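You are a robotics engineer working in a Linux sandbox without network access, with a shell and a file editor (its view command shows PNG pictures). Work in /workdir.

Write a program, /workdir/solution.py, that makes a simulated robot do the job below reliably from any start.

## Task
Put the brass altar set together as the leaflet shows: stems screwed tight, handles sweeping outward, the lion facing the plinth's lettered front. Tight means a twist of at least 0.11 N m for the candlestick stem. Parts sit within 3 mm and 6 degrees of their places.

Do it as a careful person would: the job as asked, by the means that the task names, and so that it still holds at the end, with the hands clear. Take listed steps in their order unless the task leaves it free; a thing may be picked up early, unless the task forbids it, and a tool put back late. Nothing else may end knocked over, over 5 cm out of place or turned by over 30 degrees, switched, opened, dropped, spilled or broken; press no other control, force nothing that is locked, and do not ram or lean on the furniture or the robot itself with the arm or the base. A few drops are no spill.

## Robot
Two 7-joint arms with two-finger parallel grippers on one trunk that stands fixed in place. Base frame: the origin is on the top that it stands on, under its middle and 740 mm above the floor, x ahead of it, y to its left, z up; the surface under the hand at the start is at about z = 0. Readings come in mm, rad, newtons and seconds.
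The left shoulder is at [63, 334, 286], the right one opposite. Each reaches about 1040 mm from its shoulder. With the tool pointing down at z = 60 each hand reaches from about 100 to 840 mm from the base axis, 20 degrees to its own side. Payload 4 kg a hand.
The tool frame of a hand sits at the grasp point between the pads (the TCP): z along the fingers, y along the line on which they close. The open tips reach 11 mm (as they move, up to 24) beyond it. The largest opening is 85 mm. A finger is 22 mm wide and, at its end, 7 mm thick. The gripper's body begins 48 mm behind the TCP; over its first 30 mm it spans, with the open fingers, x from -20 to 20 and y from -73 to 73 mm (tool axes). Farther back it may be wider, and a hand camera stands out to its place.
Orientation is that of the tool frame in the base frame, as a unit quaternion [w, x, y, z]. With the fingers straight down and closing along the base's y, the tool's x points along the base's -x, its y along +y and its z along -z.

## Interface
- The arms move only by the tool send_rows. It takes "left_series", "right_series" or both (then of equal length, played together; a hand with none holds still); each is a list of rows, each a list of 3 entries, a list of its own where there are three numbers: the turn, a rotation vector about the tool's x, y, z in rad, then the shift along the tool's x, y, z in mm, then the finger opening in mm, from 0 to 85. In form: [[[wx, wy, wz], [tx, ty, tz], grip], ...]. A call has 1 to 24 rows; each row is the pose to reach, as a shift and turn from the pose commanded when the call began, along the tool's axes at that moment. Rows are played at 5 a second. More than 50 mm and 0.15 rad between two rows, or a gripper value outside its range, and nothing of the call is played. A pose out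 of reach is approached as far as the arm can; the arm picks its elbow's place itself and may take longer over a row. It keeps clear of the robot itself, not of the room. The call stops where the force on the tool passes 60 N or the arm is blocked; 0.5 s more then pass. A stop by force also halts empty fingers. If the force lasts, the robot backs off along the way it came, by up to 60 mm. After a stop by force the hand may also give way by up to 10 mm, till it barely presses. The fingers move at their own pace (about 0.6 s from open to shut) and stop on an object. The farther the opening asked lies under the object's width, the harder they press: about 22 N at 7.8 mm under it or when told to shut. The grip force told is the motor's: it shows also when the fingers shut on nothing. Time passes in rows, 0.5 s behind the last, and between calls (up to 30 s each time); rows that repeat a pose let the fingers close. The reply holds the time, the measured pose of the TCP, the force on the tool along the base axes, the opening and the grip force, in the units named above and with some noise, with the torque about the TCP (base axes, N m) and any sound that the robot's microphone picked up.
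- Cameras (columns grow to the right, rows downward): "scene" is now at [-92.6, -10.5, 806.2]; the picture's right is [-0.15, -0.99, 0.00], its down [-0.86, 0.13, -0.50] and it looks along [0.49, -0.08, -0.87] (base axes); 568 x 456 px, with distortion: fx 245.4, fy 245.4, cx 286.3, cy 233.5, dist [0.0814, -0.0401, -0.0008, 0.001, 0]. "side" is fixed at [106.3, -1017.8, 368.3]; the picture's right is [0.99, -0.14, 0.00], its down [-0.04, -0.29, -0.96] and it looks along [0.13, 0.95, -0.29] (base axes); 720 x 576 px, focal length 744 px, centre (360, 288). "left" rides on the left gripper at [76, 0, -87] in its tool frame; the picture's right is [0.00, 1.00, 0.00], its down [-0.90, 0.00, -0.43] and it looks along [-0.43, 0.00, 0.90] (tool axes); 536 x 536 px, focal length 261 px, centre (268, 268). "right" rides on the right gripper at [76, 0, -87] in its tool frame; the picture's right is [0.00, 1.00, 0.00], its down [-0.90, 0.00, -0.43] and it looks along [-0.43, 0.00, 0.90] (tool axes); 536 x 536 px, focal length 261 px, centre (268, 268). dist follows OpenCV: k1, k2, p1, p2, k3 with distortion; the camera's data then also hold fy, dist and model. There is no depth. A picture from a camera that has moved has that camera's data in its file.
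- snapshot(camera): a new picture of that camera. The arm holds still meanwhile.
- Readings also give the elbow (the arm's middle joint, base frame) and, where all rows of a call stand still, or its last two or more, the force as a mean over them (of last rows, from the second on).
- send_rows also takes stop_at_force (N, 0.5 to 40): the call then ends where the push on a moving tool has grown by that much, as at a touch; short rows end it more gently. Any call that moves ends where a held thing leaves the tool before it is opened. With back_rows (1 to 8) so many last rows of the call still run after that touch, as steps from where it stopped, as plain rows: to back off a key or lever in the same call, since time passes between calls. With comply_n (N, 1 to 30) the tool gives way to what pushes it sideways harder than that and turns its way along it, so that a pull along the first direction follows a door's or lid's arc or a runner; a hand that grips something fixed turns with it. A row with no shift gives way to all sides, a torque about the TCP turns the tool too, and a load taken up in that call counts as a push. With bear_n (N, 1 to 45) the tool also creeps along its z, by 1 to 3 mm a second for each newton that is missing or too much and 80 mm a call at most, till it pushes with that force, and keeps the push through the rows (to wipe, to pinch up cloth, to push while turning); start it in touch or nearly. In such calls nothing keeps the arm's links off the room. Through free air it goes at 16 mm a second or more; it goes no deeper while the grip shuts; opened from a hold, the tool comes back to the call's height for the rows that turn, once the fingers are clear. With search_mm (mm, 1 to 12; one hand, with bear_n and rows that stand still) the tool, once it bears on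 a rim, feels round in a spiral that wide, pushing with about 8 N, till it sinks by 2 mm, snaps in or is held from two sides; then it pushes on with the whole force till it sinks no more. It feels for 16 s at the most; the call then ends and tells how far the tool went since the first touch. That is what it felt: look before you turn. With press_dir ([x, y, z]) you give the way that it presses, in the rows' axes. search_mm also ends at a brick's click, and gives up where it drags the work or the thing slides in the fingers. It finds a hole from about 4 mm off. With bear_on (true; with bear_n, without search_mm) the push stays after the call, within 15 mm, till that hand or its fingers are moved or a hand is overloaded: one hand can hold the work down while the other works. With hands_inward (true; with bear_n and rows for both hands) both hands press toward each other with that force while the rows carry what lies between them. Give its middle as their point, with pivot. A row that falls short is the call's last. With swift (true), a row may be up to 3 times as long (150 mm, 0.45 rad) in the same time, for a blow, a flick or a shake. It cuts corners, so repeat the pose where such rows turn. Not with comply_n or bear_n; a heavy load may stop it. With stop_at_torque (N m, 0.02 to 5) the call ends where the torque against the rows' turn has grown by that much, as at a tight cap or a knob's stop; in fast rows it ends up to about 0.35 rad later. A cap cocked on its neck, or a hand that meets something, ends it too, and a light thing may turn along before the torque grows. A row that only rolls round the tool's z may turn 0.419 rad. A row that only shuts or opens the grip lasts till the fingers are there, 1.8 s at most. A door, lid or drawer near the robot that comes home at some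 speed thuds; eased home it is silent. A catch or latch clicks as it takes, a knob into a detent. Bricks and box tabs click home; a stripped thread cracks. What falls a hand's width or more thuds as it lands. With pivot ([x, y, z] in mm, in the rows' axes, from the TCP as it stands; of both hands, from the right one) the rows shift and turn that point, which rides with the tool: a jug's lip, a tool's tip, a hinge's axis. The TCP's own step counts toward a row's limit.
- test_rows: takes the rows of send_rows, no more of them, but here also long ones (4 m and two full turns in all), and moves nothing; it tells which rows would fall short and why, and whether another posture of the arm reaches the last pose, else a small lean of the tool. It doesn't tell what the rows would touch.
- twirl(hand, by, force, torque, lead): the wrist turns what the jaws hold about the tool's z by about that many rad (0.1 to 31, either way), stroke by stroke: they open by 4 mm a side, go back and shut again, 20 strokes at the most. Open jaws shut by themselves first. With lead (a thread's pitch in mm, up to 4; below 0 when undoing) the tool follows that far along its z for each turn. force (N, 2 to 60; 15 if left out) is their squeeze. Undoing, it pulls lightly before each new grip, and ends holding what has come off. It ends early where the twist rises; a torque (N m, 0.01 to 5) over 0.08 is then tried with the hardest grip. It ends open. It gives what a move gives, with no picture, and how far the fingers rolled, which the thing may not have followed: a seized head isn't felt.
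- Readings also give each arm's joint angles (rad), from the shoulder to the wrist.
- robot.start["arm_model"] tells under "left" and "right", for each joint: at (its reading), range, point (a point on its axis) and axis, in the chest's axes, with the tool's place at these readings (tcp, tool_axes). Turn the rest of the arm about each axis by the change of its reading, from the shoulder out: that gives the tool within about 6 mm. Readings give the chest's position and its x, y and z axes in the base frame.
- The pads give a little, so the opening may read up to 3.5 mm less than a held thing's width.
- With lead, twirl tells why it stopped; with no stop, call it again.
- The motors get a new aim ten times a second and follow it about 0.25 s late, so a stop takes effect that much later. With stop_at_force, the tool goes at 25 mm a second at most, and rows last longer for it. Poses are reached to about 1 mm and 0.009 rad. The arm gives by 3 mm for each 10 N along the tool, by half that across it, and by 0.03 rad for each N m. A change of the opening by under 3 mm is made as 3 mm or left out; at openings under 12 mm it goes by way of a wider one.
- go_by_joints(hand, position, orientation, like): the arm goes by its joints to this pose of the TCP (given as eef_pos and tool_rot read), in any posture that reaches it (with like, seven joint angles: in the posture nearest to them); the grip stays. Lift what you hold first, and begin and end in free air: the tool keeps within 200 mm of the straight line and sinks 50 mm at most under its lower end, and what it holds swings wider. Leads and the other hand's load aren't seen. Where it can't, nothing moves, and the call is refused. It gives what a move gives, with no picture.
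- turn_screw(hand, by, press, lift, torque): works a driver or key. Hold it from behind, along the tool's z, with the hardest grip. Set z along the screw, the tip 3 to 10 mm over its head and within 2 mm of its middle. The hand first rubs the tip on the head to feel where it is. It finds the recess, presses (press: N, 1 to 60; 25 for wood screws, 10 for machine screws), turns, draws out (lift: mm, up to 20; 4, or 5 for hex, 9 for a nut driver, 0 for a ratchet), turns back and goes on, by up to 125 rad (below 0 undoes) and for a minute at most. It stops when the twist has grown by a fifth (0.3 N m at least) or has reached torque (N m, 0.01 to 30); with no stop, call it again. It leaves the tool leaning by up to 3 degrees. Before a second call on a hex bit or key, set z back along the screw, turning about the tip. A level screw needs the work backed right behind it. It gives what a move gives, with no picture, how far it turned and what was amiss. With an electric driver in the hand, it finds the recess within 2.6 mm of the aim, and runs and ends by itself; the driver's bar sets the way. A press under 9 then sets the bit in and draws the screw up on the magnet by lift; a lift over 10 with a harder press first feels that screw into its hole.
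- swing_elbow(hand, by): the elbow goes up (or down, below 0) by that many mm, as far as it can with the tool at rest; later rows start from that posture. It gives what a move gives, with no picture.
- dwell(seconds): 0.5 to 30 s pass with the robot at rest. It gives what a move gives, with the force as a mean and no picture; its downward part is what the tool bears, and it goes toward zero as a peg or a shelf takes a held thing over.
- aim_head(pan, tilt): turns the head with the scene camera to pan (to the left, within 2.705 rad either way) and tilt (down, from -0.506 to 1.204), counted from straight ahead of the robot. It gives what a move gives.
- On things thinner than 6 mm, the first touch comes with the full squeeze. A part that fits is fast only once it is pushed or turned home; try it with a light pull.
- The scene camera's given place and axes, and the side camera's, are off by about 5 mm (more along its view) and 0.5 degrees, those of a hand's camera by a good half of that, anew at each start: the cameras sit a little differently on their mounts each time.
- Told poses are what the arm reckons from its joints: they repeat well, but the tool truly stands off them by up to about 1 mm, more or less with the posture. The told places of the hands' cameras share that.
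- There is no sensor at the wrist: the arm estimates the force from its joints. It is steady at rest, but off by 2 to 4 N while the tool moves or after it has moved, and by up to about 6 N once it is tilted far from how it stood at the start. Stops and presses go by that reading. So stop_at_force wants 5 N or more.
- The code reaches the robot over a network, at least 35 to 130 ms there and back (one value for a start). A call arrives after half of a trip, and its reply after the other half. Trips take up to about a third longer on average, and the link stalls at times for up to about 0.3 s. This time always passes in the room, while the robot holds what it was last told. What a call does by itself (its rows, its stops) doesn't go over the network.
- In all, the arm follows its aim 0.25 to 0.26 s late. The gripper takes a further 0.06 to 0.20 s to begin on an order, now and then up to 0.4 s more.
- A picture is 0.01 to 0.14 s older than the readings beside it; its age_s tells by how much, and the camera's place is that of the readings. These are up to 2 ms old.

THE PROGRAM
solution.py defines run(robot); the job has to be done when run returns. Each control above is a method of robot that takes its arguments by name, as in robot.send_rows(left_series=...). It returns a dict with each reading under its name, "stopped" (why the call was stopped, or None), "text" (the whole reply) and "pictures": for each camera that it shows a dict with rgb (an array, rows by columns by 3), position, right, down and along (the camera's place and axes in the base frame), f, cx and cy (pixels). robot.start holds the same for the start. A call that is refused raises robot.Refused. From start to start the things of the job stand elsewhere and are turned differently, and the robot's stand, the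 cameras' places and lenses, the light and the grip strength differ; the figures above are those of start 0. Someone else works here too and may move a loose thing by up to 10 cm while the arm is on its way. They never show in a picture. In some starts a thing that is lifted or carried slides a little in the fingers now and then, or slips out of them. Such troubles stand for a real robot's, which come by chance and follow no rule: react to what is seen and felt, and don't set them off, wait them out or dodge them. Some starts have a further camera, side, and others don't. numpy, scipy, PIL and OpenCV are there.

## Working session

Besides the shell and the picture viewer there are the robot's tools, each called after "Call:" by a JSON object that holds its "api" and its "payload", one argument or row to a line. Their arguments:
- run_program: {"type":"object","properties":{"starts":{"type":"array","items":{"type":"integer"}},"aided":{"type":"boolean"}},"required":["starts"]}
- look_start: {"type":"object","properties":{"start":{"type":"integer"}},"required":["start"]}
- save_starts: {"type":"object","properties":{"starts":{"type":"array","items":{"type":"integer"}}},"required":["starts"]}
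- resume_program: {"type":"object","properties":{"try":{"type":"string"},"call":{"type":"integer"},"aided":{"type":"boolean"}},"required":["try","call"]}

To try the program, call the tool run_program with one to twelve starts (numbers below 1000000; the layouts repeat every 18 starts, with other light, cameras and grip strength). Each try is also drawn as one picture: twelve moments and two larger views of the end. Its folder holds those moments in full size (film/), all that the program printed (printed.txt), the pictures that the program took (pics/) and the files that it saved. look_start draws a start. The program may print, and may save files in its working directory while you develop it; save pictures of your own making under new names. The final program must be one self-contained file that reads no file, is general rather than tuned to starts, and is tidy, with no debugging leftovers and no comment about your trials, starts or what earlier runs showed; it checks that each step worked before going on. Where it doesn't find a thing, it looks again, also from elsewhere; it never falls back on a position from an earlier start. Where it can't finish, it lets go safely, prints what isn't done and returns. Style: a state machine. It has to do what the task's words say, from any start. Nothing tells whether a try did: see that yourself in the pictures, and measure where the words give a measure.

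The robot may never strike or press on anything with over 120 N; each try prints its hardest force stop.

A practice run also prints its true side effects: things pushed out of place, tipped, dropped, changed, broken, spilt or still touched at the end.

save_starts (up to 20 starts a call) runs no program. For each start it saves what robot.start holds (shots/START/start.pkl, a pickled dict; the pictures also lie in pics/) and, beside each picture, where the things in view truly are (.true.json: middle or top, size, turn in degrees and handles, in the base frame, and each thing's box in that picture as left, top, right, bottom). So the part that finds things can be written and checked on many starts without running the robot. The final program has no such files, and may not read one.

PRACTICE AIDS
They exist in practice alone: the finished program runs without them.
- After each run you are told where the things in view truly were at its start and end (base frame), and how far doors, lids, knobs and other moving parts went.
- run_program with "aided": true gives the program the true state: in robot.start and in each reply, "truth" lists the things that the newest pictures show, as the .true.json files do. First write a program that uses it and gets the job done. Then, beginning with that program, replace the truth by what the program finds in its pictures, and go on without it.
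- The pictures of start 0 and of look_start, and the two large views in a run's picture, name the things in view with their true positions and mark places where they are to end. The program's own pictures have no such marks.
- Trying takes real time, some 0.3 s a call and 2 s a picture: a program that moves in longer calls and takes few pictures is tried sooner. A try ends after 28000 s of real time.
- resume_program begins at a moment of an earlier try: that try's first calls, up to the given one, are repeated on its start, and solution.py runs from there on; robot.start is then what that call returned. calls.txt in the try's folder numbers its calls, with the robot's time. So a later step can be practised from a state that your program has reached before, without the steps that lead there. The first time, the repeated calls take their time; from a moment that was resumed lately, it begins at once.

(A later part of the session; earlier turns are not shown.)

```bash
cd /workdir && cat src/a_head.py src/f_plan.py
```

```text
"""Assemble the brass altar set: urn, handles, lion lid, stems, drip pans and sockets, in the leaflet's order.

Every part has a 3D model whose edges are fitted to the hand cameras' pictures, on the table, in the fingers and
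in its place. Grasps and paths are chosen against a model of the hands, the arms and the things on the table.
A state machine (class Assembly) takes each part through look, pick, fit and check, and starts it over when a
check fails. Lengths are in mm, angles in rad, poses are 4 x 4 matrices in the base frame.
"""
import collections
import contextlib
import functools
import itertools

import cv2
import numpy as np
from scipy.spatial import cKDTree
from scipy.spatial.transform import Rotation

UP = np.array([0.0, 0.0, 1.0])
HANDS = ("left", "right")


# ---------------------------------------------------------------- poses

def pose(position=(0, 0, 0), turn=(0, 0, 0)):
    """Pose from a position and a rotation vector or matrix."""
    T = np.eye(4)
    T[:3, :3] = turn if np.ndim(turn) == 2 else Rotation.from_rotvec(np.array(turn, float)).as_matrix()
    T[:3, 3] = position
    return T


def shift(x=0.0, y=0.0, z=0.0):
    return pose((x, y, z), np.eye(3))


def spin(x=0.0, y=0.0, z=0.0):
    return pose(turn=(x, y, z))


def about_y(angle):
    c, s = np.cos(angle), np.sin(angle)
    return np.array([[c, 0, s], [0, 1, 0], [-s, 0, c]])


def about_z(angle):
    c, s = np.cos(angle), np.sin(angle)
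    return np.array([[c, -s, 0], [s, c, 0], [0, 0, 1]])


def swing(start, end):
    """The rotation vector of the shortest turn that takes one direction to another."""
    axis = np.cross(start, end)
    return unit(axis) * np.arctan2(norm(axis), start @ end)


def lifted(T, height):
    return shift(z=height) @ T


def inverse(T):
    return np.linalg.inv(T)


def place(T, points):
    return np.asarray(points, float) @ T[:3, :3].T + T[:3, 3]


def turn_of(T):
    return Rotation.from_matrix(T[:3, :3]).as_rotvec()


def yaw_of(T):
    return np.arctan2(T[1, 0], T[0, 0])


def lean_of(T):
    """Angle between a pose's z axis and the vertical."""
    return np.arccos(np.clip(T[2, 2], -1, 1))


def norm(v):
    return np.linalg.norm(v, axis=-1)


def unit(v):
    return v / np.maximum(norm(v), 1e-12)[..., None]


def wrap(angle):
    return (angle + np.pi) % (2 * np.pi) - np.pi


def distance(A, B):
    return norm(A[:3, 3] - B[:3, 3])


# ---------------------------------------------------------------- seats, grasps and the choice among them

SPARES = (14.0, 7.0)        # how much wider than a part the fingers open, in the open and in a tight spot
STAND_OFFS = (90, 35, 0)    # how far back from a grasp the hand looks at the part
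HOVERS = (32, 12)           # how far over a seat's entry the hand looks at it
RETREAT = 40                # how far it draws back from a part that it has let go
TURNS = [spin(z=angle) for angle in np.arange(24) * np.pi / 12]
ALL_ROUND, ACROSS = np.arange(12) * np.pi / 6, (-np.pi / 2, np.pi / 2)

# Where a part can be held: a frame between the pads, the width there, how far the tips may pass it, the bearings of
# the hand about its z (at 0 the fingers close along its y), the least and most pitch from over its z, and a cost.
HOLDS = {
    "urn": [(shift(z=100.5), 52, 17, ALL_ROUND, (0, 1.6), 0)],
    "handle": [(shift(2, 0, 34), 12, 27, (0, np.pi), (0, 1.6), 0),
               (pose((-0.95, 0, 29.3), (0, 0.18, 0)), 15, 6, ACROSS, (0.5, 1.1), 0),
               *((pose((x, 0, z), (0, slant, 0)), width, 4, ACROSS, (0.5, 2.7), cost) for x, z, slant, width, cost in (
                   (-1.5, 21, 0, 16.5, 1), (-1.1, 8, -0.17, 16.5, 1.3), (5.2, 41.7, 0.56, 20, 1.5),
                   (17, 52.7, 1.17, 16.2, 2.5), (0, -7, 0, 8, 3), (7.4, 24.8, 1.77, 73.5, 3)))],
    "lid": [(shift(0, -1.5, 52), 18.7, 24, ACROSS, (0, 1.6), 0), (shift(z=7.6), 53, 8, ALL_ROUND, (0, 1.6), 2)],
    "stem": [(shift(z=75), 21.8, 11, (0,), (0, 0), 0), (shift(z=37), 27, 9, (0,), (0, 2.7), 0)],
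    "pan": [(shift(z=8.5), 54, 6.5, (0,), (0, 1.3), 0), (shift(z=6), 54, 6, (0,), (0, 3.2), 1)],
    "socket": [(shift(z=25), 26.8, 12, (0,), (0, 3.2), 0)],
}

# Shallower ways to hold it: how far the tips pass the frame, how far it lies off the pads' middle, and a cost.
BITES = [(3, 0, 0.8), (5, 6.5, 1.2), (5, -6.5, 1.2), (3, 7.5, 2), (3, -7.5, 2), (2.4, 8.4, 2.3), (2.4, -8.4, 2.3)]

# The tilts (degrees) at which a part is set down for a better grasp, best first; from the middling ones it rights itself.
STAGES = {"urn": (0, 90), "handle": (), "lid": (0, 25), "stem": (0,), "pan": (0, 50, 65, 78), "socket": (0, 86)}


class Seat:
    """A place for a part: at an offset from the thing in another seat, or on the table if there is none.

    The part enters it from above, depth mm before it is home. If it is free, the part may face any way.
    """

    def __init__(self, kind, under=None, offset=np.eye(4), depth=0.0, free=False, cost=0.0):
        self.kind, self.under, self.offset, self.depth, self.cost = kind, under, offset, depth, cost
        self.turns = TURNS if free else TURNS[:1]
        self.threaded = kind == "stem" and under is not None
        self.part, self.tried, self.tight = None, False, False

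    @property
    def T(self):
        return self.offset if self.under is None else self.under.part.T @ self.offset

    def holds(self, part):
        """Whether a part sits in it, within what the task allows."""
        off = inverse(self.T) @ part.T
        angle = lean_of(off) if self.kind in ROUND else norm(turn_of(off))
        return norm(part.middle - place(self.T, part.shape.middle)) < 2.5 and angle < 0.09


def altar_seats(plinth):
    """The seats of the parts, in the leaflet's order."""
    urn = Seat("urn", plinth, shift(z=PLINTH_TOP - PIN_LENGTH), PIN_LENGTH)
    handles = [Seat("handle", urn, spin(z=turn) @ shift(LUG_X, 0, LUG_TOP), TENON_LENGTH) for turn in (0, np.pi)]
    lid = Seat("lid", urn, shift(z=URN_TOP - PLUG_LENGTH), PLUG_LENGTH)
    stems = [Seat("stem", plinth, shift(x, 0, FOOT_TOP), STUD_LENGTH, True) for x in (-FOOT_X, FOOT_X)]
    pans = [Seat("pan", stem, shift(z=STEM_SHOULDER), PEG_LENGTH, True) for stem in stems]
    sockets = [Seat("socket", pan, shift(z=PAN_FLOOR), PEG_LENGTH - PAN_FLOOR, True) for pan in pans]
    return [urn, *handles, lid, *stems, *pans, *sockets]


def slot_seats(stand, parts):
    """The seats that the stand offers to a handle: its empty slots, facing any of four ways."""
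    holder = Seat("stand")
    holder.part = stand
    return [Seat("handle", holder, inverse(stand.T) @ slot @ turn, TENON_LENGTH)
            for slot in empty_slots(stand.T, parts) for turn in QUARTERS]


class Grasp:
    """A pose of the tool in a part's frame, the point of the part between the pads, its width there, and the opening."""

    def __init__(self, T, point, width, opening, cost):
        self.T, self.point, self.width, self.opening, self.cost = T, point, width, opening, cost
        self.shut, self.open = gripper(width), gripper(opening)
        self.coaxial = T[2, 2] < -0.999 and norm(T[:2, 3]) < 0.1


@functools.cache
def gripper(opening):
    return Gripper(opening)


@functools.cache
def grasps(kind):
    """The grasps of a part in which only the pads touch it. Deep ones cost least, those with a pad's corner most."""
    cloud, found = SHAPES[kind].cloud, []
    for frame, width, depth, bearings, (least, most), cost in HOLDS[kind]:
        pitches = [pitch for pitch in np.arange(-12, 13) * 0.26 if least <= abs(pitch) <= most]
        bites = [(depth, 0, 0), (0.6 * depth, 0, 0.3), *BITES]
        for bearing, pitch, (past, aside, surcharge) in itertools.product(bearings, pitches, bites):
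            T = frame @ spin(z=bearing) @ TOOL_DOWN @ spin(y=pitch) @ shift(aside, 0, past - tip_reach(width))
            if gripper(width + 1.5).gap(T, cloud, 1) > 0.2:
                found += [Grasp(T, frame[:3, 3], width, min(width + spare, 85.0), cost + surcharge + 1.2 * rank)
                          for rank, spare in enumerate(SPARES) if gripper(width + spare).gap(T, cloud, 4) > 2.8]
    return found


def cheapest(options, surcharge):
    """The cost and the result of the cheapest option. Each is a pair of a cost and an item; surcharge gives the
    rest of an item's cost and its result, and is only asked for items that can still win."""
    best = (np.inf, None)
    for cost, item in sorted(options, key=lambda option: option[0]):
        if cost >= best[0]:
            break
        more, result = surcharge(item)
        if cost + more < best[0]:
            best = (cost + more, result)
    return best


def effort(arm, tool):
    lean = np.pi - lean_of(tool)
    return np.inf if lean > 1.15 else arm.strain(tool) + 1.5 * lean ** 2


def tightness(arm, grasp, tool, cloud, stand_off, swivel=False):
    """A cost for how near the hand comes to things, open on its own line and shut on the vertical."""
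    checks = [(grasp.open, tool @ shift(z=-share * stand_off)) for share in (0, 0.25, 0.55, 1)]
    checks += [(grasp.shut, lifted(tool, height)) for height in (0, 25, 55)]
    if grasp.shut.lowest(tool) < 1.2 or not all(np.isfinite(arm.strain(T)) for _, T in checks):
        return np.inf
    if swivel:
        checks += [(grasp.open, tool @ turn) for turn in TURNS[::2]]
    gap = 14.0
    for hand, T in checks:
        gap = hand.gap(T, cloud, gap)
        if gap < 2:
            return np.inf
    return ((14 - gap) / 8) ** 2 + (max(0.0, 20 - grasp.open.lowest(tool, 2)) / 15) ** 2 * 0.2


def landings(arm, grasp, grip, seats):
    """The options, with their costs, for bringing a part to one of the seats; grip is the tool's pose on the part."""
    places = [(seat, turn) for seat in seats if grasp.coaxial or not seat.threaded for turn in seat.turns]
    return [(seat.cost + effort(arm, seat.T @ turn @ grip), (seat, turn)) for seat, turn in places]


def best_landing(arm, grasp, grip, options, cloud):
    """The cost of the best of these options, and its seat with the part's turn in it."""
    def surcharge(landing):
        seat, turn = landing
        return tightness(arm, grasp, seat.T @ turn @ grip, cloud, RETREAT, seat.threaded), landing

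    return cheapest(options, surcharge)


class Job:
    """One move of a part: the arm, the grasp, the tool's pose on the part, and the seats that it may go to."""

    def __init__(self, arm, part, grasp, grip, seats):
        self.arm, self.part, self.grasp, self.grip, self.seats = arm, part, grasp, grip, seats
        self.seat, self.turn, self.tries, self.given_up = None, None, 0, False
        self.key = (arm.name, part.kind, *np.round(self.pick[:3, 1:3] * 2).ravel())

    @property
    def pick(self):
        return self.part.T @ self.grip

    @property
    def held(self):
        return self.part.base is self.arm

    @property
    def height(self):
        """How far the part is above its place in the seat."""
        return self.part.T[2, 3] - self.seat.T[2, 3]

    def over(self, height):
        """The tool's pose with the held part so high over its seat's entry."""
        return lifted(self.seat.T @ self.turn @ inverse(self.part.local), self.seat.depth + height)

    def choose_seat(self, cloud):
        """Take the best seat for the way that the part now sits in the fingers; tells whether there is one."""
        grip = inverse(self.part.local)
        landing = best_landing(self.arm, self.grasp, grip, landings(self.arm, self.grasp, grip, self.seats), cloud)[1]
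        self.seat, self.turn = landing or (None, None)
        return landing is not None


def best_job(arms, part, seats, cloud_for, setbacks):
    """The cost of the best way to take a part to one of the seats, and that job. Ways that went wrong cost more."""
    def surcharge(option):
        floor, arm, grasp, picks, lands = option
        pick, job = cheapest(picks, lambda job: (tightness(arm, grasp, job.pick, clouds[arm], STAND_OFFS[0]), job))
        land = best_landing(arm, grasp, grasp.T, lands, clouds[arm])[0] if job else np.inf
        return pick + land - floor, job

    options, clouds = [], {arm: cloud_for(arm, part) for arm in arms}
    for arm, grasp in itertools.product(arms, grasps(part.kind)):
        grips = [turn @ grasp.T for turn in (TURNS if part.kind in ROUND else TURNS[:1])]
        jobs = [Job(arm, part, grasp, grip, seats) for grip in grips if abs((part.T @ grip)[2, 1]) < 0.3]
        picks = [(effort(arm, job.pick) + 5 * job.pick[2, 1] ** 2 + 1.5 * setbacks[job.key], job) for job in jobs]
        floor = min((cost for cost, _ in picks), default=np.inf)
        if np.isfinite(floor):
            lands = landings(arm, grasp, grasp.T, seats)
            floor += min((cost for cost, _ in lands), default=np.inf)
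            options.append((floor + grasp.cost, (floor, arm, grasp, picks, lands)))
    return cheapest(options, surcharge)


def stages(part):
    """The poses in which a part may be set down on the table, best first; if it lies tipped over, also as it is."""
    x, y, _ = -part.T[2, :3]
    tilt, bearing = np.degrees([lean_of(part.T), np.arctan2(y, x)])
    if tilt > 20:
        return rests(part.kind, (*STAGES[part.kind], tilt), (bearing,))
    return rests(part.kind, STAGES[part.kind] or (55, 0))


def table_seats(part, rest, arms, cloud, count=8):
    """Places on the table for a part in such a pose, where there is room to take it up again from over its top."""
    tilt = lean_of(rest)
    around, upright, seats = cKDTree(cloud), tilt < 0.01, []
    for x, y, turn in itertools.product(range(180, 421, 30), range(-450, 451, 30), TURNS[:1] if upright else TURNS[::2]):
        T = shift(x, y) @ turn @ rest
        middle, way = place(T, part.shape.middle), -(turn @ spin(y=min(tilt / 2, 0.95)))[:3, 2]
        room = around.query([middle, middle - 110 * way, middle - 220 * way])[0] - [part.shape.radius, 50, 50]
        if room.min() > 10:
            ease = min(effort(arm, pose(middle, arm.posture(middle, way)[2])) for arm in arms)
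            cost = 2 * ease + norm(part.middle[:2] - (x, y)) / 500 + (max(0.0, 60 - room.min()) / 40) ** 2
            seats.append(Seat(part.kind, offset=T, free=upright, cost=cost))
    chosen = []
    for seat in sorted(seats, key=lambda seat: seat.cost):
        if len(chosen) < count and np.isfinite(seat.cost) and all(distance(seat.T, other.T) > 70 for other in chosen):
            chosen.append(seat)
    return chosen
```

```bash
cd /workdir && cat src/g_assembly.py
```

```text
# ---------------------------------------------------------------- the state machine

SWEEPS = [((320, 520), (330, 310), (310, 100)), ((230, 580), (390, 430), (390, 190), (270, 30))]
NUDGES = (0, 0, 1.3, -1.3, 2.6, -2.6)
TWIST, THREAD_PITCH, THREAD_LENGTH = 0.17, 1.0, 4.0
MOST_STATES, MOST_SETBACKS, MOST_SURVEYS, MOST_INSPECTIONS = 500, 20, 8, 3


def upright(x, y, z, yaw):
    return pose((x, y, z), (0, 0, yaw)) @ TOOL_DOWN


class Assembly:
    """Each state is a method that does one step, checks it, and gives the next state."""

    def __init__(self, robot):
        self.robot = robot
        self.arms = [Arm(robot, name) for name in HANDS]
        self.plinth = Seat("plinth")
        self.seats = altar_seats(self.plinth)
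        self.leaflets, self.loose, self.phantoms, self.stand = [], [], [], None
        self.views, self.spot, self.job, self.calibrated = [], None, None, False
        self.surveys, self.inspections, self.setbacks = 0, 0, collections.Counter()

    def run(self):
        state = self.begin
        for _ in range(MOST_STATES):
            try:
                state = state()
            except (Setback, self.robot.Refused) as trouble:
                print(f"{state.__name__}: {trouble}")
                self.setbacks[self.job and self.job.key] += 1
                state = self.recover
            if state is None:
                break
        self.finish()

    # ------------------------------------------------------------ what is known

    @property
    def things(self):
        seated = [seat.part for seat in (self.plinth, *self.seats)]
        return [thing for thing in (*seated, self.stand, *self.loose, *self.leaflets) if thing]

    @property
    def open_seats(self):
        return [seat for seat in self.seats if seat.part is None]

    @property
    def missing(self):
        """The kinds of the parts that are neither in their seats nor known to lie anywhere."""
        wanted = collections.Counter(seat.kind for seat in self.open_seats)
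        return list((wanted - collections.Counter(part.kind for part in self.loose)).elements())

    def cloud(self, arm, without=None):
        """Points on all that an arm's hand has to keep off: the things, the head's pole, and both arms' columns."""
        clouds = [place(thing.T, thing.shape.cloud) for thing in besides(self.things, without)]
        for other in self.arms:
            clouds += [column(*other.shoulder[:2], 48, 0, 190),
                       column(*other.shoulder[:2], 62, 190, 345 if other is arm else 750)]
        return np.vstack([*clouds, column(*POLE, 60, 0, 800)])

    def locate(self, thing, views):
        """Fit a thing to the pictures, beginning with what it stands on; tells how well they bear it out."""
        root = [thing, *thing.bases][-1]
        if root.level:
            root.T = lifted(root.T, -root.bottom)
        if root in self.loose:
            return evidence(thing, views, self.things)
        for seat in self.seats:
            if seat.part:
                seat.part.T = seat.T
        share = fit(root, views, ON_TABLE, COARSE, self.things)
        return share if thing is root else fit(thing, views, IN_PLACE, FINE, self.things)

    def judge(self, seat, views):
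        """Note a part that the pictures show in an open seat: as done if it is home, else as loose."""
        self.loose = [part for part in self.loose if part.kind != seat.kind or distance(part.T, seat.T) > 20]
        part = detect_seated(seat, views, self.things)
        if part and seat.holds(part) and seat.tight == seat.threaded:
            seat.part = Thing(seat.kind, seat.T, seat.under.part)
        elif part:
            print(f"the {seat.kind} is in its seat, but not home")
            self.loose.append(part)
        return part is not None

    def look_at(self, seat):
        """Close pictures of a seat, with what it is on fitted to them."""
        views = self.look_around(place(seat.T, SHAPES[seat.kind].middle), 110)
        self.locate(seat.under.part, views)
        return views

    def found_in(self, seats):
        """Whether a lost part turns up in one of these seats."""
        return any(self.judge(seat, self.look_at(seat)) for seat in seats if seat.tried and seat.under.part)

    def confirmed(self, seat, views):
        part = detect_seated(seat, views, besides(self.things, seat.part))
        return part is not None and seat.holds(part)

    def measure_load(self):
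        """See how the part sits in the fingers; gives the picture, with the part screened off."""
        job, view = self.job, self.job.arm.look()
        before = job.part.T
        share = detect_load(job.part, job.grasp.point, view, self.things)
        if job.part.kind == "handle" and lean_of(inverse(before) @ job.part.T) > 0.2:
            # Too little of a handle shows between the pads to tell how far it has swung; it is taken to hang lower.
            job.part.T, share = lifted(before, -15), 0.0
        if job.arm.width < 3 or (share < 0.25 and not job.given_up):
            raise Setback(f"the {job.part.kind} has slipped")
        view.screens.append(Thing(job.part.kind, job.part.T))
        return view

    # ------------------------------------------------------------ getting about

    def fly(self, arm, goal, load=None):
        """Go high over everything to a goal; a hand that is down among the things first finds its way out."""
        if arm.aim[2, 3] < 240:
            hand, cloud = Gripper(arm.width, load), self.cloud(arm)
            hub = arm.before(arm.aim[1, 3], arm.angles(arm.aim)[0][6])
            if not arm.take_first(routes(arm, arm.aim, hub, hand, cloud, (20, 12))):
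                arm.take_first(reversed(list(ascents(arm.aim, FLIGHT_HEIGHT, hand, cloud))))
        arm.fly(goal)

    def park(self, arm):
        if not arm.parked:
            self.fly(arm, upright(130, 700 * arm.side, 400, np.pi + 1.2 * arm.side))
            arm.parked = True

    def make_ready(self, arm, goal, load=None):
        """Clear the other arm away, and bring this one high up on the way to a goal, with its elbow up."""
        self.park(*besides(self.arms, arm))
        self.fly(arm, arm.before(goal[1, 3], arm.angles(goal)[0][6]), load)

    def travel(self, arm, goal, load=None):
        """Go to a goal on a free path; if the arm can't follow any from its posture, from a fresh one high up."""
        def ways():
            task = (arm, arm.aim, goal, Gripper(arm.width, load), self.cloud(arm))
            return itertools.chain(low_routes(*task), routes(*task, (25, 12))) if load else routes(*task, (20, 12))

        step = 20 if load else 32
        if not arm.take_first(ways(), step):
            self.make_ready(arm, goal, load)
            if not arm.take_first(ways(), step):
                raise Setback("no free way")

    def look_around(self, spot, reach):
        """Pictures of a spot from several sides, by the arm that is at work if it can get there."""
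        for arm in sorted(self.arms, key=lambda arm: arm.parked):
            goals, views = viewpoints(arm, spot, reach, self.cloud(arm)), []
            if goals and arm.parked:
                self.make_ready(arm, goals[0])
            for goal in goals:
                with contextlib.suppress(Setback):
                    self.travel(arm, goal)
                    views.append(arm.look())
            if views:
                return views
        raise Setback("no place to look from")

    # ------------------------------------------------------------ states: finding things

    def begin(self):
        for arm in self.arms:
            arm.rise()
        return self.survey

    def survey(self):
        """Look over the whole table with both hands, from other places each time, and find the plinth."""
        self.job, self.views = None, []
        self.surveys += 1
        if self.surveys > MOST_SURVEYS:
            return None
        for arm, other in (self.arms, self.arms[::-1]):
            self.park(other)
            for x, y in SWEEPS[(self.surveys - 1) % len(SWEEPS)]:
                self.fly(arm, upright(x, arm.side * y, FLIGHT_HEIGHT, np.pi) @ spin(y=0.2))
                self.views.append(arm.look())
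        T = detect_plinth(self.views, self.plinth.part, [seat.part for seat in self.seats if seat.part])
        if T is None:
            return self.survey
        self.plinth.part = self.plinth.part or Thing("plinth", T)
        self.plinth.part.T = T
        return self.identify if self.calibrated else self.calibrate

    def calibrate(self):
        """Find how the cameras sit on their mounts from views of the plinth, and where the leaflets stand."""
        plinth = self.plinth.part
        for arm in self.arms:
            self.park(arm)
        self.robot.aim_head(pan=0.0, tilt=1.0)
        overview = View(self.robot.snapshot(camera="scene")["pictures"]["scene"])
        fit(Thing("plinth", plinth.T), [overview], FIXED, COARSE, mount=overview.mount)
        self.leaflets = detect_leaflets(overview)
        for arm in self.arms:
            position, cloud = np.array([min(plinth.T[0, 3], 340), plinth.T[1, 3], 170]), self.cloud(arm)
            middle = pose(position, arm.posture(position, -UP)[2])
            goals = [goal for goal in (middle @ spin(z=roll) for roll in (-2.4, -0.8, 0.8, 2.4))
                     if np.isfinite(arm.strain(goal)) and gripper(85.0).gap(goal, cloud) > 15]
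            self.make_ready(arm, goals[0] if goals else middle)
            for goal in goals:
                self.travel(arm, goal)
                self.views.append(arm.look())
            fit(Thing("plinth", plinth.T), [view for view in self.views if view.mount is arm.mount],
                (*ON_TABLE[:5], 1e-4), COARSE + FINE, mount=arm.mount)
        fit(plinth, self.views, ON_TABLE, COARSE)
        self.calibrated = True
        return self.identify

    def examine(self):
        """Take a close look round the spot where a part was put down or lost."""
        self.job = None
        if self.found_in(seat for seat in self.open_seats if seat.under.part and norm((seat.T[:3, 3] - self.spot)[:2]) < 45):
            return self.choose
        self.views = self.look_around(self.spot, 150)
        plinth = self.plinth.part
        if norm((self.spot - plinth.middle)[:2]) < 200 and self.locate(plinth, self.views) < 0.35:
            return self.survey
        return self.identify

    def identify(self):
        """Bring what is known of the loose parts up to date with the latest pictures."""
        views, untouched = self.views, not any(seat.tried for seat in self.seats) and not self.setbacks
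        gone = [thing for thing in (self.stand, *self.loose) if thing and contrast(thing, views, self.things) < 0.3]
        self.loose = [part for part in self.loose if part not in gone and part.base not in gone]
        if self.stand in gone:
            self.stand = None
        wanted = self.missing * untouched + ["rack", "stand"] * (self.stand is None)
        for thing in detect(views, wanted, self.things, LAID_OUT):
            if thing.kind in self.missing:
                self.loose.append(thing)
            elif self.stand is None:
                self.stand = Thing("stand", facing(thing.T, views, SLOT_MARKS, lambda view: -view.colour[..., 0]))
        if self.stand and "handle" in self.missing:
            self.loose += detect_handles(self.stand, views, self.things)[:self.missing.count("handle")]
        self.loose += detect(views, self.missing, [*self.things, *self.phantoms], ANYHOW)
        return self.choose

    # ------------------------------------------------------------ states: taking a part

    def choose(self):
        """Plan the next move: a part to its seat if the hand can get there, else to a handier pose on the table."""
        self.job = None
        if not self.open_seats:
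            return self.inspect
        if self.setbacks.total() > MOST_SETBACKS:
            return None
        kind = self.open_seats[0].kind
        seats = [seat for seat in self.open_seats if seat.kind == kind]
        parts = [part for part in self.loose if part.kind == kind]
        if not parts:
            print(f"no {kind} found; looking again")
            return self.choose if self.found_in(seats) else self.survey
        pairs = [(part, seat) for part in parts for seat in seats if kind == "handle" or lean_of(part.T) < 0.3]
        begun = [(part, seat) for part, seat in pairs if distance(part.T, seat.T) < 20]
        self.job = self.direct_job(begun or pairs) or self.staging_job(parts)
        if self.job is None:
            raise Setback(f"no way to take the {kind}")
        return self.approach

    def direct_job(self, pairs):
        """The best job for one of these pairs of a part and a seat, counting what the other part will then cost."""
        def with_sequel(job):
            moves = [(part, [seat]) for part, seat in pairs if part is not job.part and seat not in job.seats]
            return self.cost_after(job.part, job.seats[0], moves), job

        return cheapest([self.plan(part, [seat]) for part, seat in pairs], with_sequel)[1]

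    def staging_job(self, parts):
        """The job that gives one of the parts the best pose that it can, else a place from which that can be done."""
        options = {part: self.stagings(part) for part in parts}
        for rank, part in itertools.product(range(max(map(len, options.values()))), parts):
            for seats in options[part][rank:rank + 1]:
                if seats is options[part][-1]:
                    for seat in seats:
                        seat.cost += self.cost_after(part, seat, [(part, better) for better in options[part][:-1]])
                job = self.plan(part, seats)[1]
                if job:
                    return job
        return None

    def stagings(self, part):
        """Lists of places where a part can wait for a better grasp, the best list first."""
        cloud = self.cloud(self.arms[0], part)
        slots = [slot_seats(self.stand, self.loose)] if part.kind == "handle" and self.stand else []
        return slots + [table_seats(part, rest, self.arms, cloud) for rest in stages(part)]

    def cost_after(self, part, seat, moves):
        """What the cheapest of the moves (each a part and seats) would cost once a part is in a seat."""
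        start, part.T = part.T, seat.T
        costs = [self.plan(*move)[0] for move in moves]
        part.T = start
        return min(*costs, 15.0) if costs else 0.0

    def plan(self, part, seats):
        return best_job(self.arms, part, seats, self.cloud, self.setbacks)

    def approach(self):
        """Close in on the part, looking at it on the way; it may have been moved meanwhile."""
        job, arm, part = self.job, self.job.arm, self.job.part
        planned, views = job.pick, []
        self.make_ready(arm, planned)
        arm.set_fingers(job.grasp.opening)
        for back in STAND_OFFS:
            if views:
                arm.move([job.pick @ shift(z=-back)], step=5, stop_at_force=8)
            else:
                self.travel(arm, job.pick @ shift(z=-back))
            views.append(arm.look())
            if part.base is None and len(views) == 1:
                settle(part, views, self.things, 0.06)
            if self.locate(part, views) < 0.4:
                if contrast(part, views, self.things) > 0.3 and self.setbacks[job.key]:
                    self.phantoms.append(part)
                raise Setback(f"the {part.kind} is not where it was")
            if distance(job.pick, planned) > 10 or norm(turn_of(inverse(planned) @ job.pick)) > 0.3:
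                arm.move([arm.aim @ shift(z=back - STAND_OFFS[0])])
                return self.choose
        arm.move([job.pick], step=2, stop_at_force=8)
        return self.grasp

    def grasp(self):
        """Shut the fingers on the part and lift it."""
        job, arm, part = self.job, self.job.arm, self.job.part
        job.seat, job.turn = job.seats[0], np.eye(4)
        if job.seat.threaded and distance(part.T, job.seat.T) < STUD_LENGTH - 1.5:
            return self.screw
        arm.set_fingers(0)
        if not -4.5 < arm.width - job.grasp.width < 2.5:
            raise Setback(f"the fingers shut at {arm.width:.1f} mm on the {part.kind}")
        self.loose.remove(part)
        part.put(part.T, arm)
        part.local = shift(y=-(part.local @ job.grip)[1, 3]) @ part.local
        arm.move([lifted(arm.aim, 25)], step=5, stop_at_force=25)
        self.measure_load()
        if not job.choose_seat(self.cloud(arm)):
            raise Setback(f"the {part.kind} can't be set down as it is held")
        return self.carry

    # ------------------------------------------------------------ states: putting it in

    def carry(self):
        """Bring the part over its seat."""
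        job = self.job
        job.seat.tried = True
        self.travel(job.arm, job.over(HOVERS[0]), job.part)
        return self.align if job.seat.under else self.set_down

    def align(self):
        """Look at the part and its seat together, from two heights."""
        job, arm, views = self.job, self.job.arm, []
        for height in HOVERS:
            arm.follow([job.over(height)], step=5, stop_at_force=8)
            views.append(self.measure_load())
            if self.locate(job.seat.under.part, views) < 0.3:
                raise Setback(f"the {job.seat.under.kind} is not where it was")
        return self.insert

    def lower(self, slack, nudges):
        """Lower the part till it bears on something; tells whether it is then within slack of its place.

        While it isn't, this is tried again with each nudge along the camera's line of sight, where pictures tell least.
        A loose fit is not pressed home, as that would shake the parts that are already in.
        """
        job, arm = self.job, self.job.arm
        past = -0.4 if job.seat.under and not job.seat.threaded else 4
        for nudge in nudges:
            aside = pose(nudge * unit(np.cross(arm.aim[:3, 1], UP)))
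            arm.follow([raised(arm.aim, job.over(3)[2, 3]), aside @ job.over(3)], step=4, stop_at_force=8)
            arm.follow([aside @ job.over(-job.seat.depth - past)], step=1.5, stop_at_force=6)
            if job.height > slack:
                self.measure_load()
            if job.height < slack:
                return True
        return False

    def insert(self):
        """Lower the part till it is home; if it keeps standing on the rim, feel for the hole."""
        job, arm = self.job, self.job.arm
        job.tries += 1
        slack = 2.3 + THREAD_LENGTH * job.seat.threaded
        if not self.lower(slack, NUDGES) and job.tries > 1:
            self.lower(slack, NUDGES[:1])
            arm.play([arm.aim] * 2, bear_n=10, search_mm=4, press_dir=(-arm.aim[2, :3]).tolist())
            self.measure_load()
        if -3 < job.height < slack:
            return self.screw if job.seat.threaded else self.release
        arm.move([lifted(arm.aim, job.seat.depth + 10)], step=5, stop_at_force=25)
        if job.tries < 3:
            return self.align
        raise Setback(f"the {job.part.kind} doesn't go in")

    def screw(self):
        """Turn the stem down till it is tight. On its stud it stands by itself, so a poor hold can be mended."""
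        job, arm, part, seat = self.job, self.job.arm, self.job.part, self.job.seat
        if job.held and (distance(job.pick, arm.T) > 1.5 or np.pi - lean_of(arm.T) > 0.02):
            part.put(lifted(seat.T @ job.turn, THREAD_LENGTH))
            arm.set_fingers(job.grasp.opening)
            arm.move([job.pick], step=4, stop_at_force=8)
        part.put(part.T)
        if seat.tight:
            arm.twirl(-6, 2 * TWIST, -THREAD_PITCH)
        for _ in range(5):
            arm.twirl(25, TWIST, THREAD_PITCH)
            seat.tight = "rose to the torque" in (arm.stopped or "")
            if seat.tight:
                return self.release
        raise Setback("the stem doesn't get tight")

    def set_down(self):
        """Lower the part till it bears on the table."""
        job, arm = self.job, self.job.arm
        self.setbacks[job.key] += 1
        self.measure_load()
        self.lower(3, (0, 0))
        if not arm.stopped:
            arm.follow([lifted(arm.aim, -30)], step=1.5, stop_at_force=6)
        return self.release

    def release(self):
        """Let go and draw back."""
        job, arm, part = self.job, self.job.arm, self.job.part
        part.put(part.T)
        arm.set_fingers(max(arm.width + 6, job.grasp.opening))
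        if abs(arm.squeeze) > 5:
            raise Setback(f"the fingers don't open from the {part.kind}")
        arm.move([arm.aim @ shift(z=-RETREAT)], step=8)
        self.spot = part.middle
        return self.check if job.seat.under else self.examine

    def check(self):
        """See from two sides whether the part sits where it was put."""
        job, arm, seat = self.job, self.job.arm, self.job.seat
        self.loose = [*besides(self.loose, job.part), Thing(seat.kind, seat.T)]
        views, cloud = [arm.look()], self.cloud(arm)
        aside = min((lifted(arm.aim, 40) @ spin(z=roll) for roll in (1.4, -1.4)),
                    key=lambda T: arm.strain(T) - job.grasp.open.gap(T, cloud, 25))
        if np.isfinite(arm.strain(aside)) and job.grasp.open.gap(aside, cloud) > 10:
            self.travel(arm, aside)
            views.append(arm.look())
        else:
            views += self.look_at(seat)
        self.locate(seat.under.part, views)
        if not self.judge(seat, views):
            raise Setback(f"the {seat.kind} is not where it was put")
        if seat not in self.seats and seat.part:
            self.loose.append(seat.part)
        if seat not in self.seats or seat.part is None:
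            self.setbacks[job.key] += 1
        return self.choose

    # ------------------------------------------------------------ states: trouble and the end

    def recover(self):
        """Put down what is still held; else get the hand clear, and look where the part has got to."""
        job = self.job
        if job is None:
            return self.survey
        arm, part = job.arm, job.part
        if job.held:
            arm.set_fingers(0)
            if arm.width > 3:
                return self.let_go if job.given_up else self.put_back
            part.put(lifted(part.T, -part.bottom))
        self.loose = besides(self.loose, part)
        self.spot = part.middle
        arm.set_fingers(max(arm.width, job.grasp.opening))
        arm.follow([lifted(arm.aim @ shift(z=-RETREAT), 10)], step=8)
        return self.examine

    def put_back(self):
        """Find a place on the table for a part that can't go to its seat now."""
        job, arm = self.job, self.job.arm
        job.given_up = True
        arm.follow([lifted(arm.aim, 20)], step=5, stop_at_force=25)
        self.measure_load()
        cloud = self.cloud(arm)
        for rest in stages(job.part):
            job.seats = table_seats(job.part, rest, self.arms, cloud)
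            if job.choose_seat(cloud):
                return self.carry
        return self.let_go

    def let_go(self):
        """Lower the part straight down till it bears on something, and open the fingers there."""
        job, arm = self.job, self.job.arm
        job.seat = Seat(job.part.kind)
        arm.follow([lifted(arm.aim, -job.part.bottom - 10)], step=3, stop_at_force=6)
        return self.release

    def inspect(self):
        """Look the whole set over once more; a part that is not home any more is done again."""
        self.inspections += 1
        if self.inspections > MOST_INSPECTIONS:
            return None
        plinth = self.plinth.part
        views = self.look_around(plinth.middle + 70 * UP, 170)
        self.locate(plinth, views)
        for seat in self.seats:
            if not self.confirmed(seat, views) and not self.confirmed(seat, self.look_at(seat)):
                print(f"the {seat.kind} seems to be out of place")
                self.spot = seat.part.middle
                for other in [other for other in self.seats if seat.part in (other.part, *other.part.bases)]:
                    other.part = None
                return self.examine
        return None

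    def finish(self):
        """Take the hands clear, and say what is not done."""
        try:
            if self.job and self.job.held:
                self.let_go()()
            for arm in self.arms:
                self.park(arm)
        except (Setback, self.robot.Refused) as trouble:
            print(f"the hands could not be taken clear: {trouble}")
        left = [seat.kind for seat in self.open_seats]
        print(f"not in place: {', '.join(left)}" if left else "the altar set is together")


def run(robot):
    Assembly(robot).run()
```

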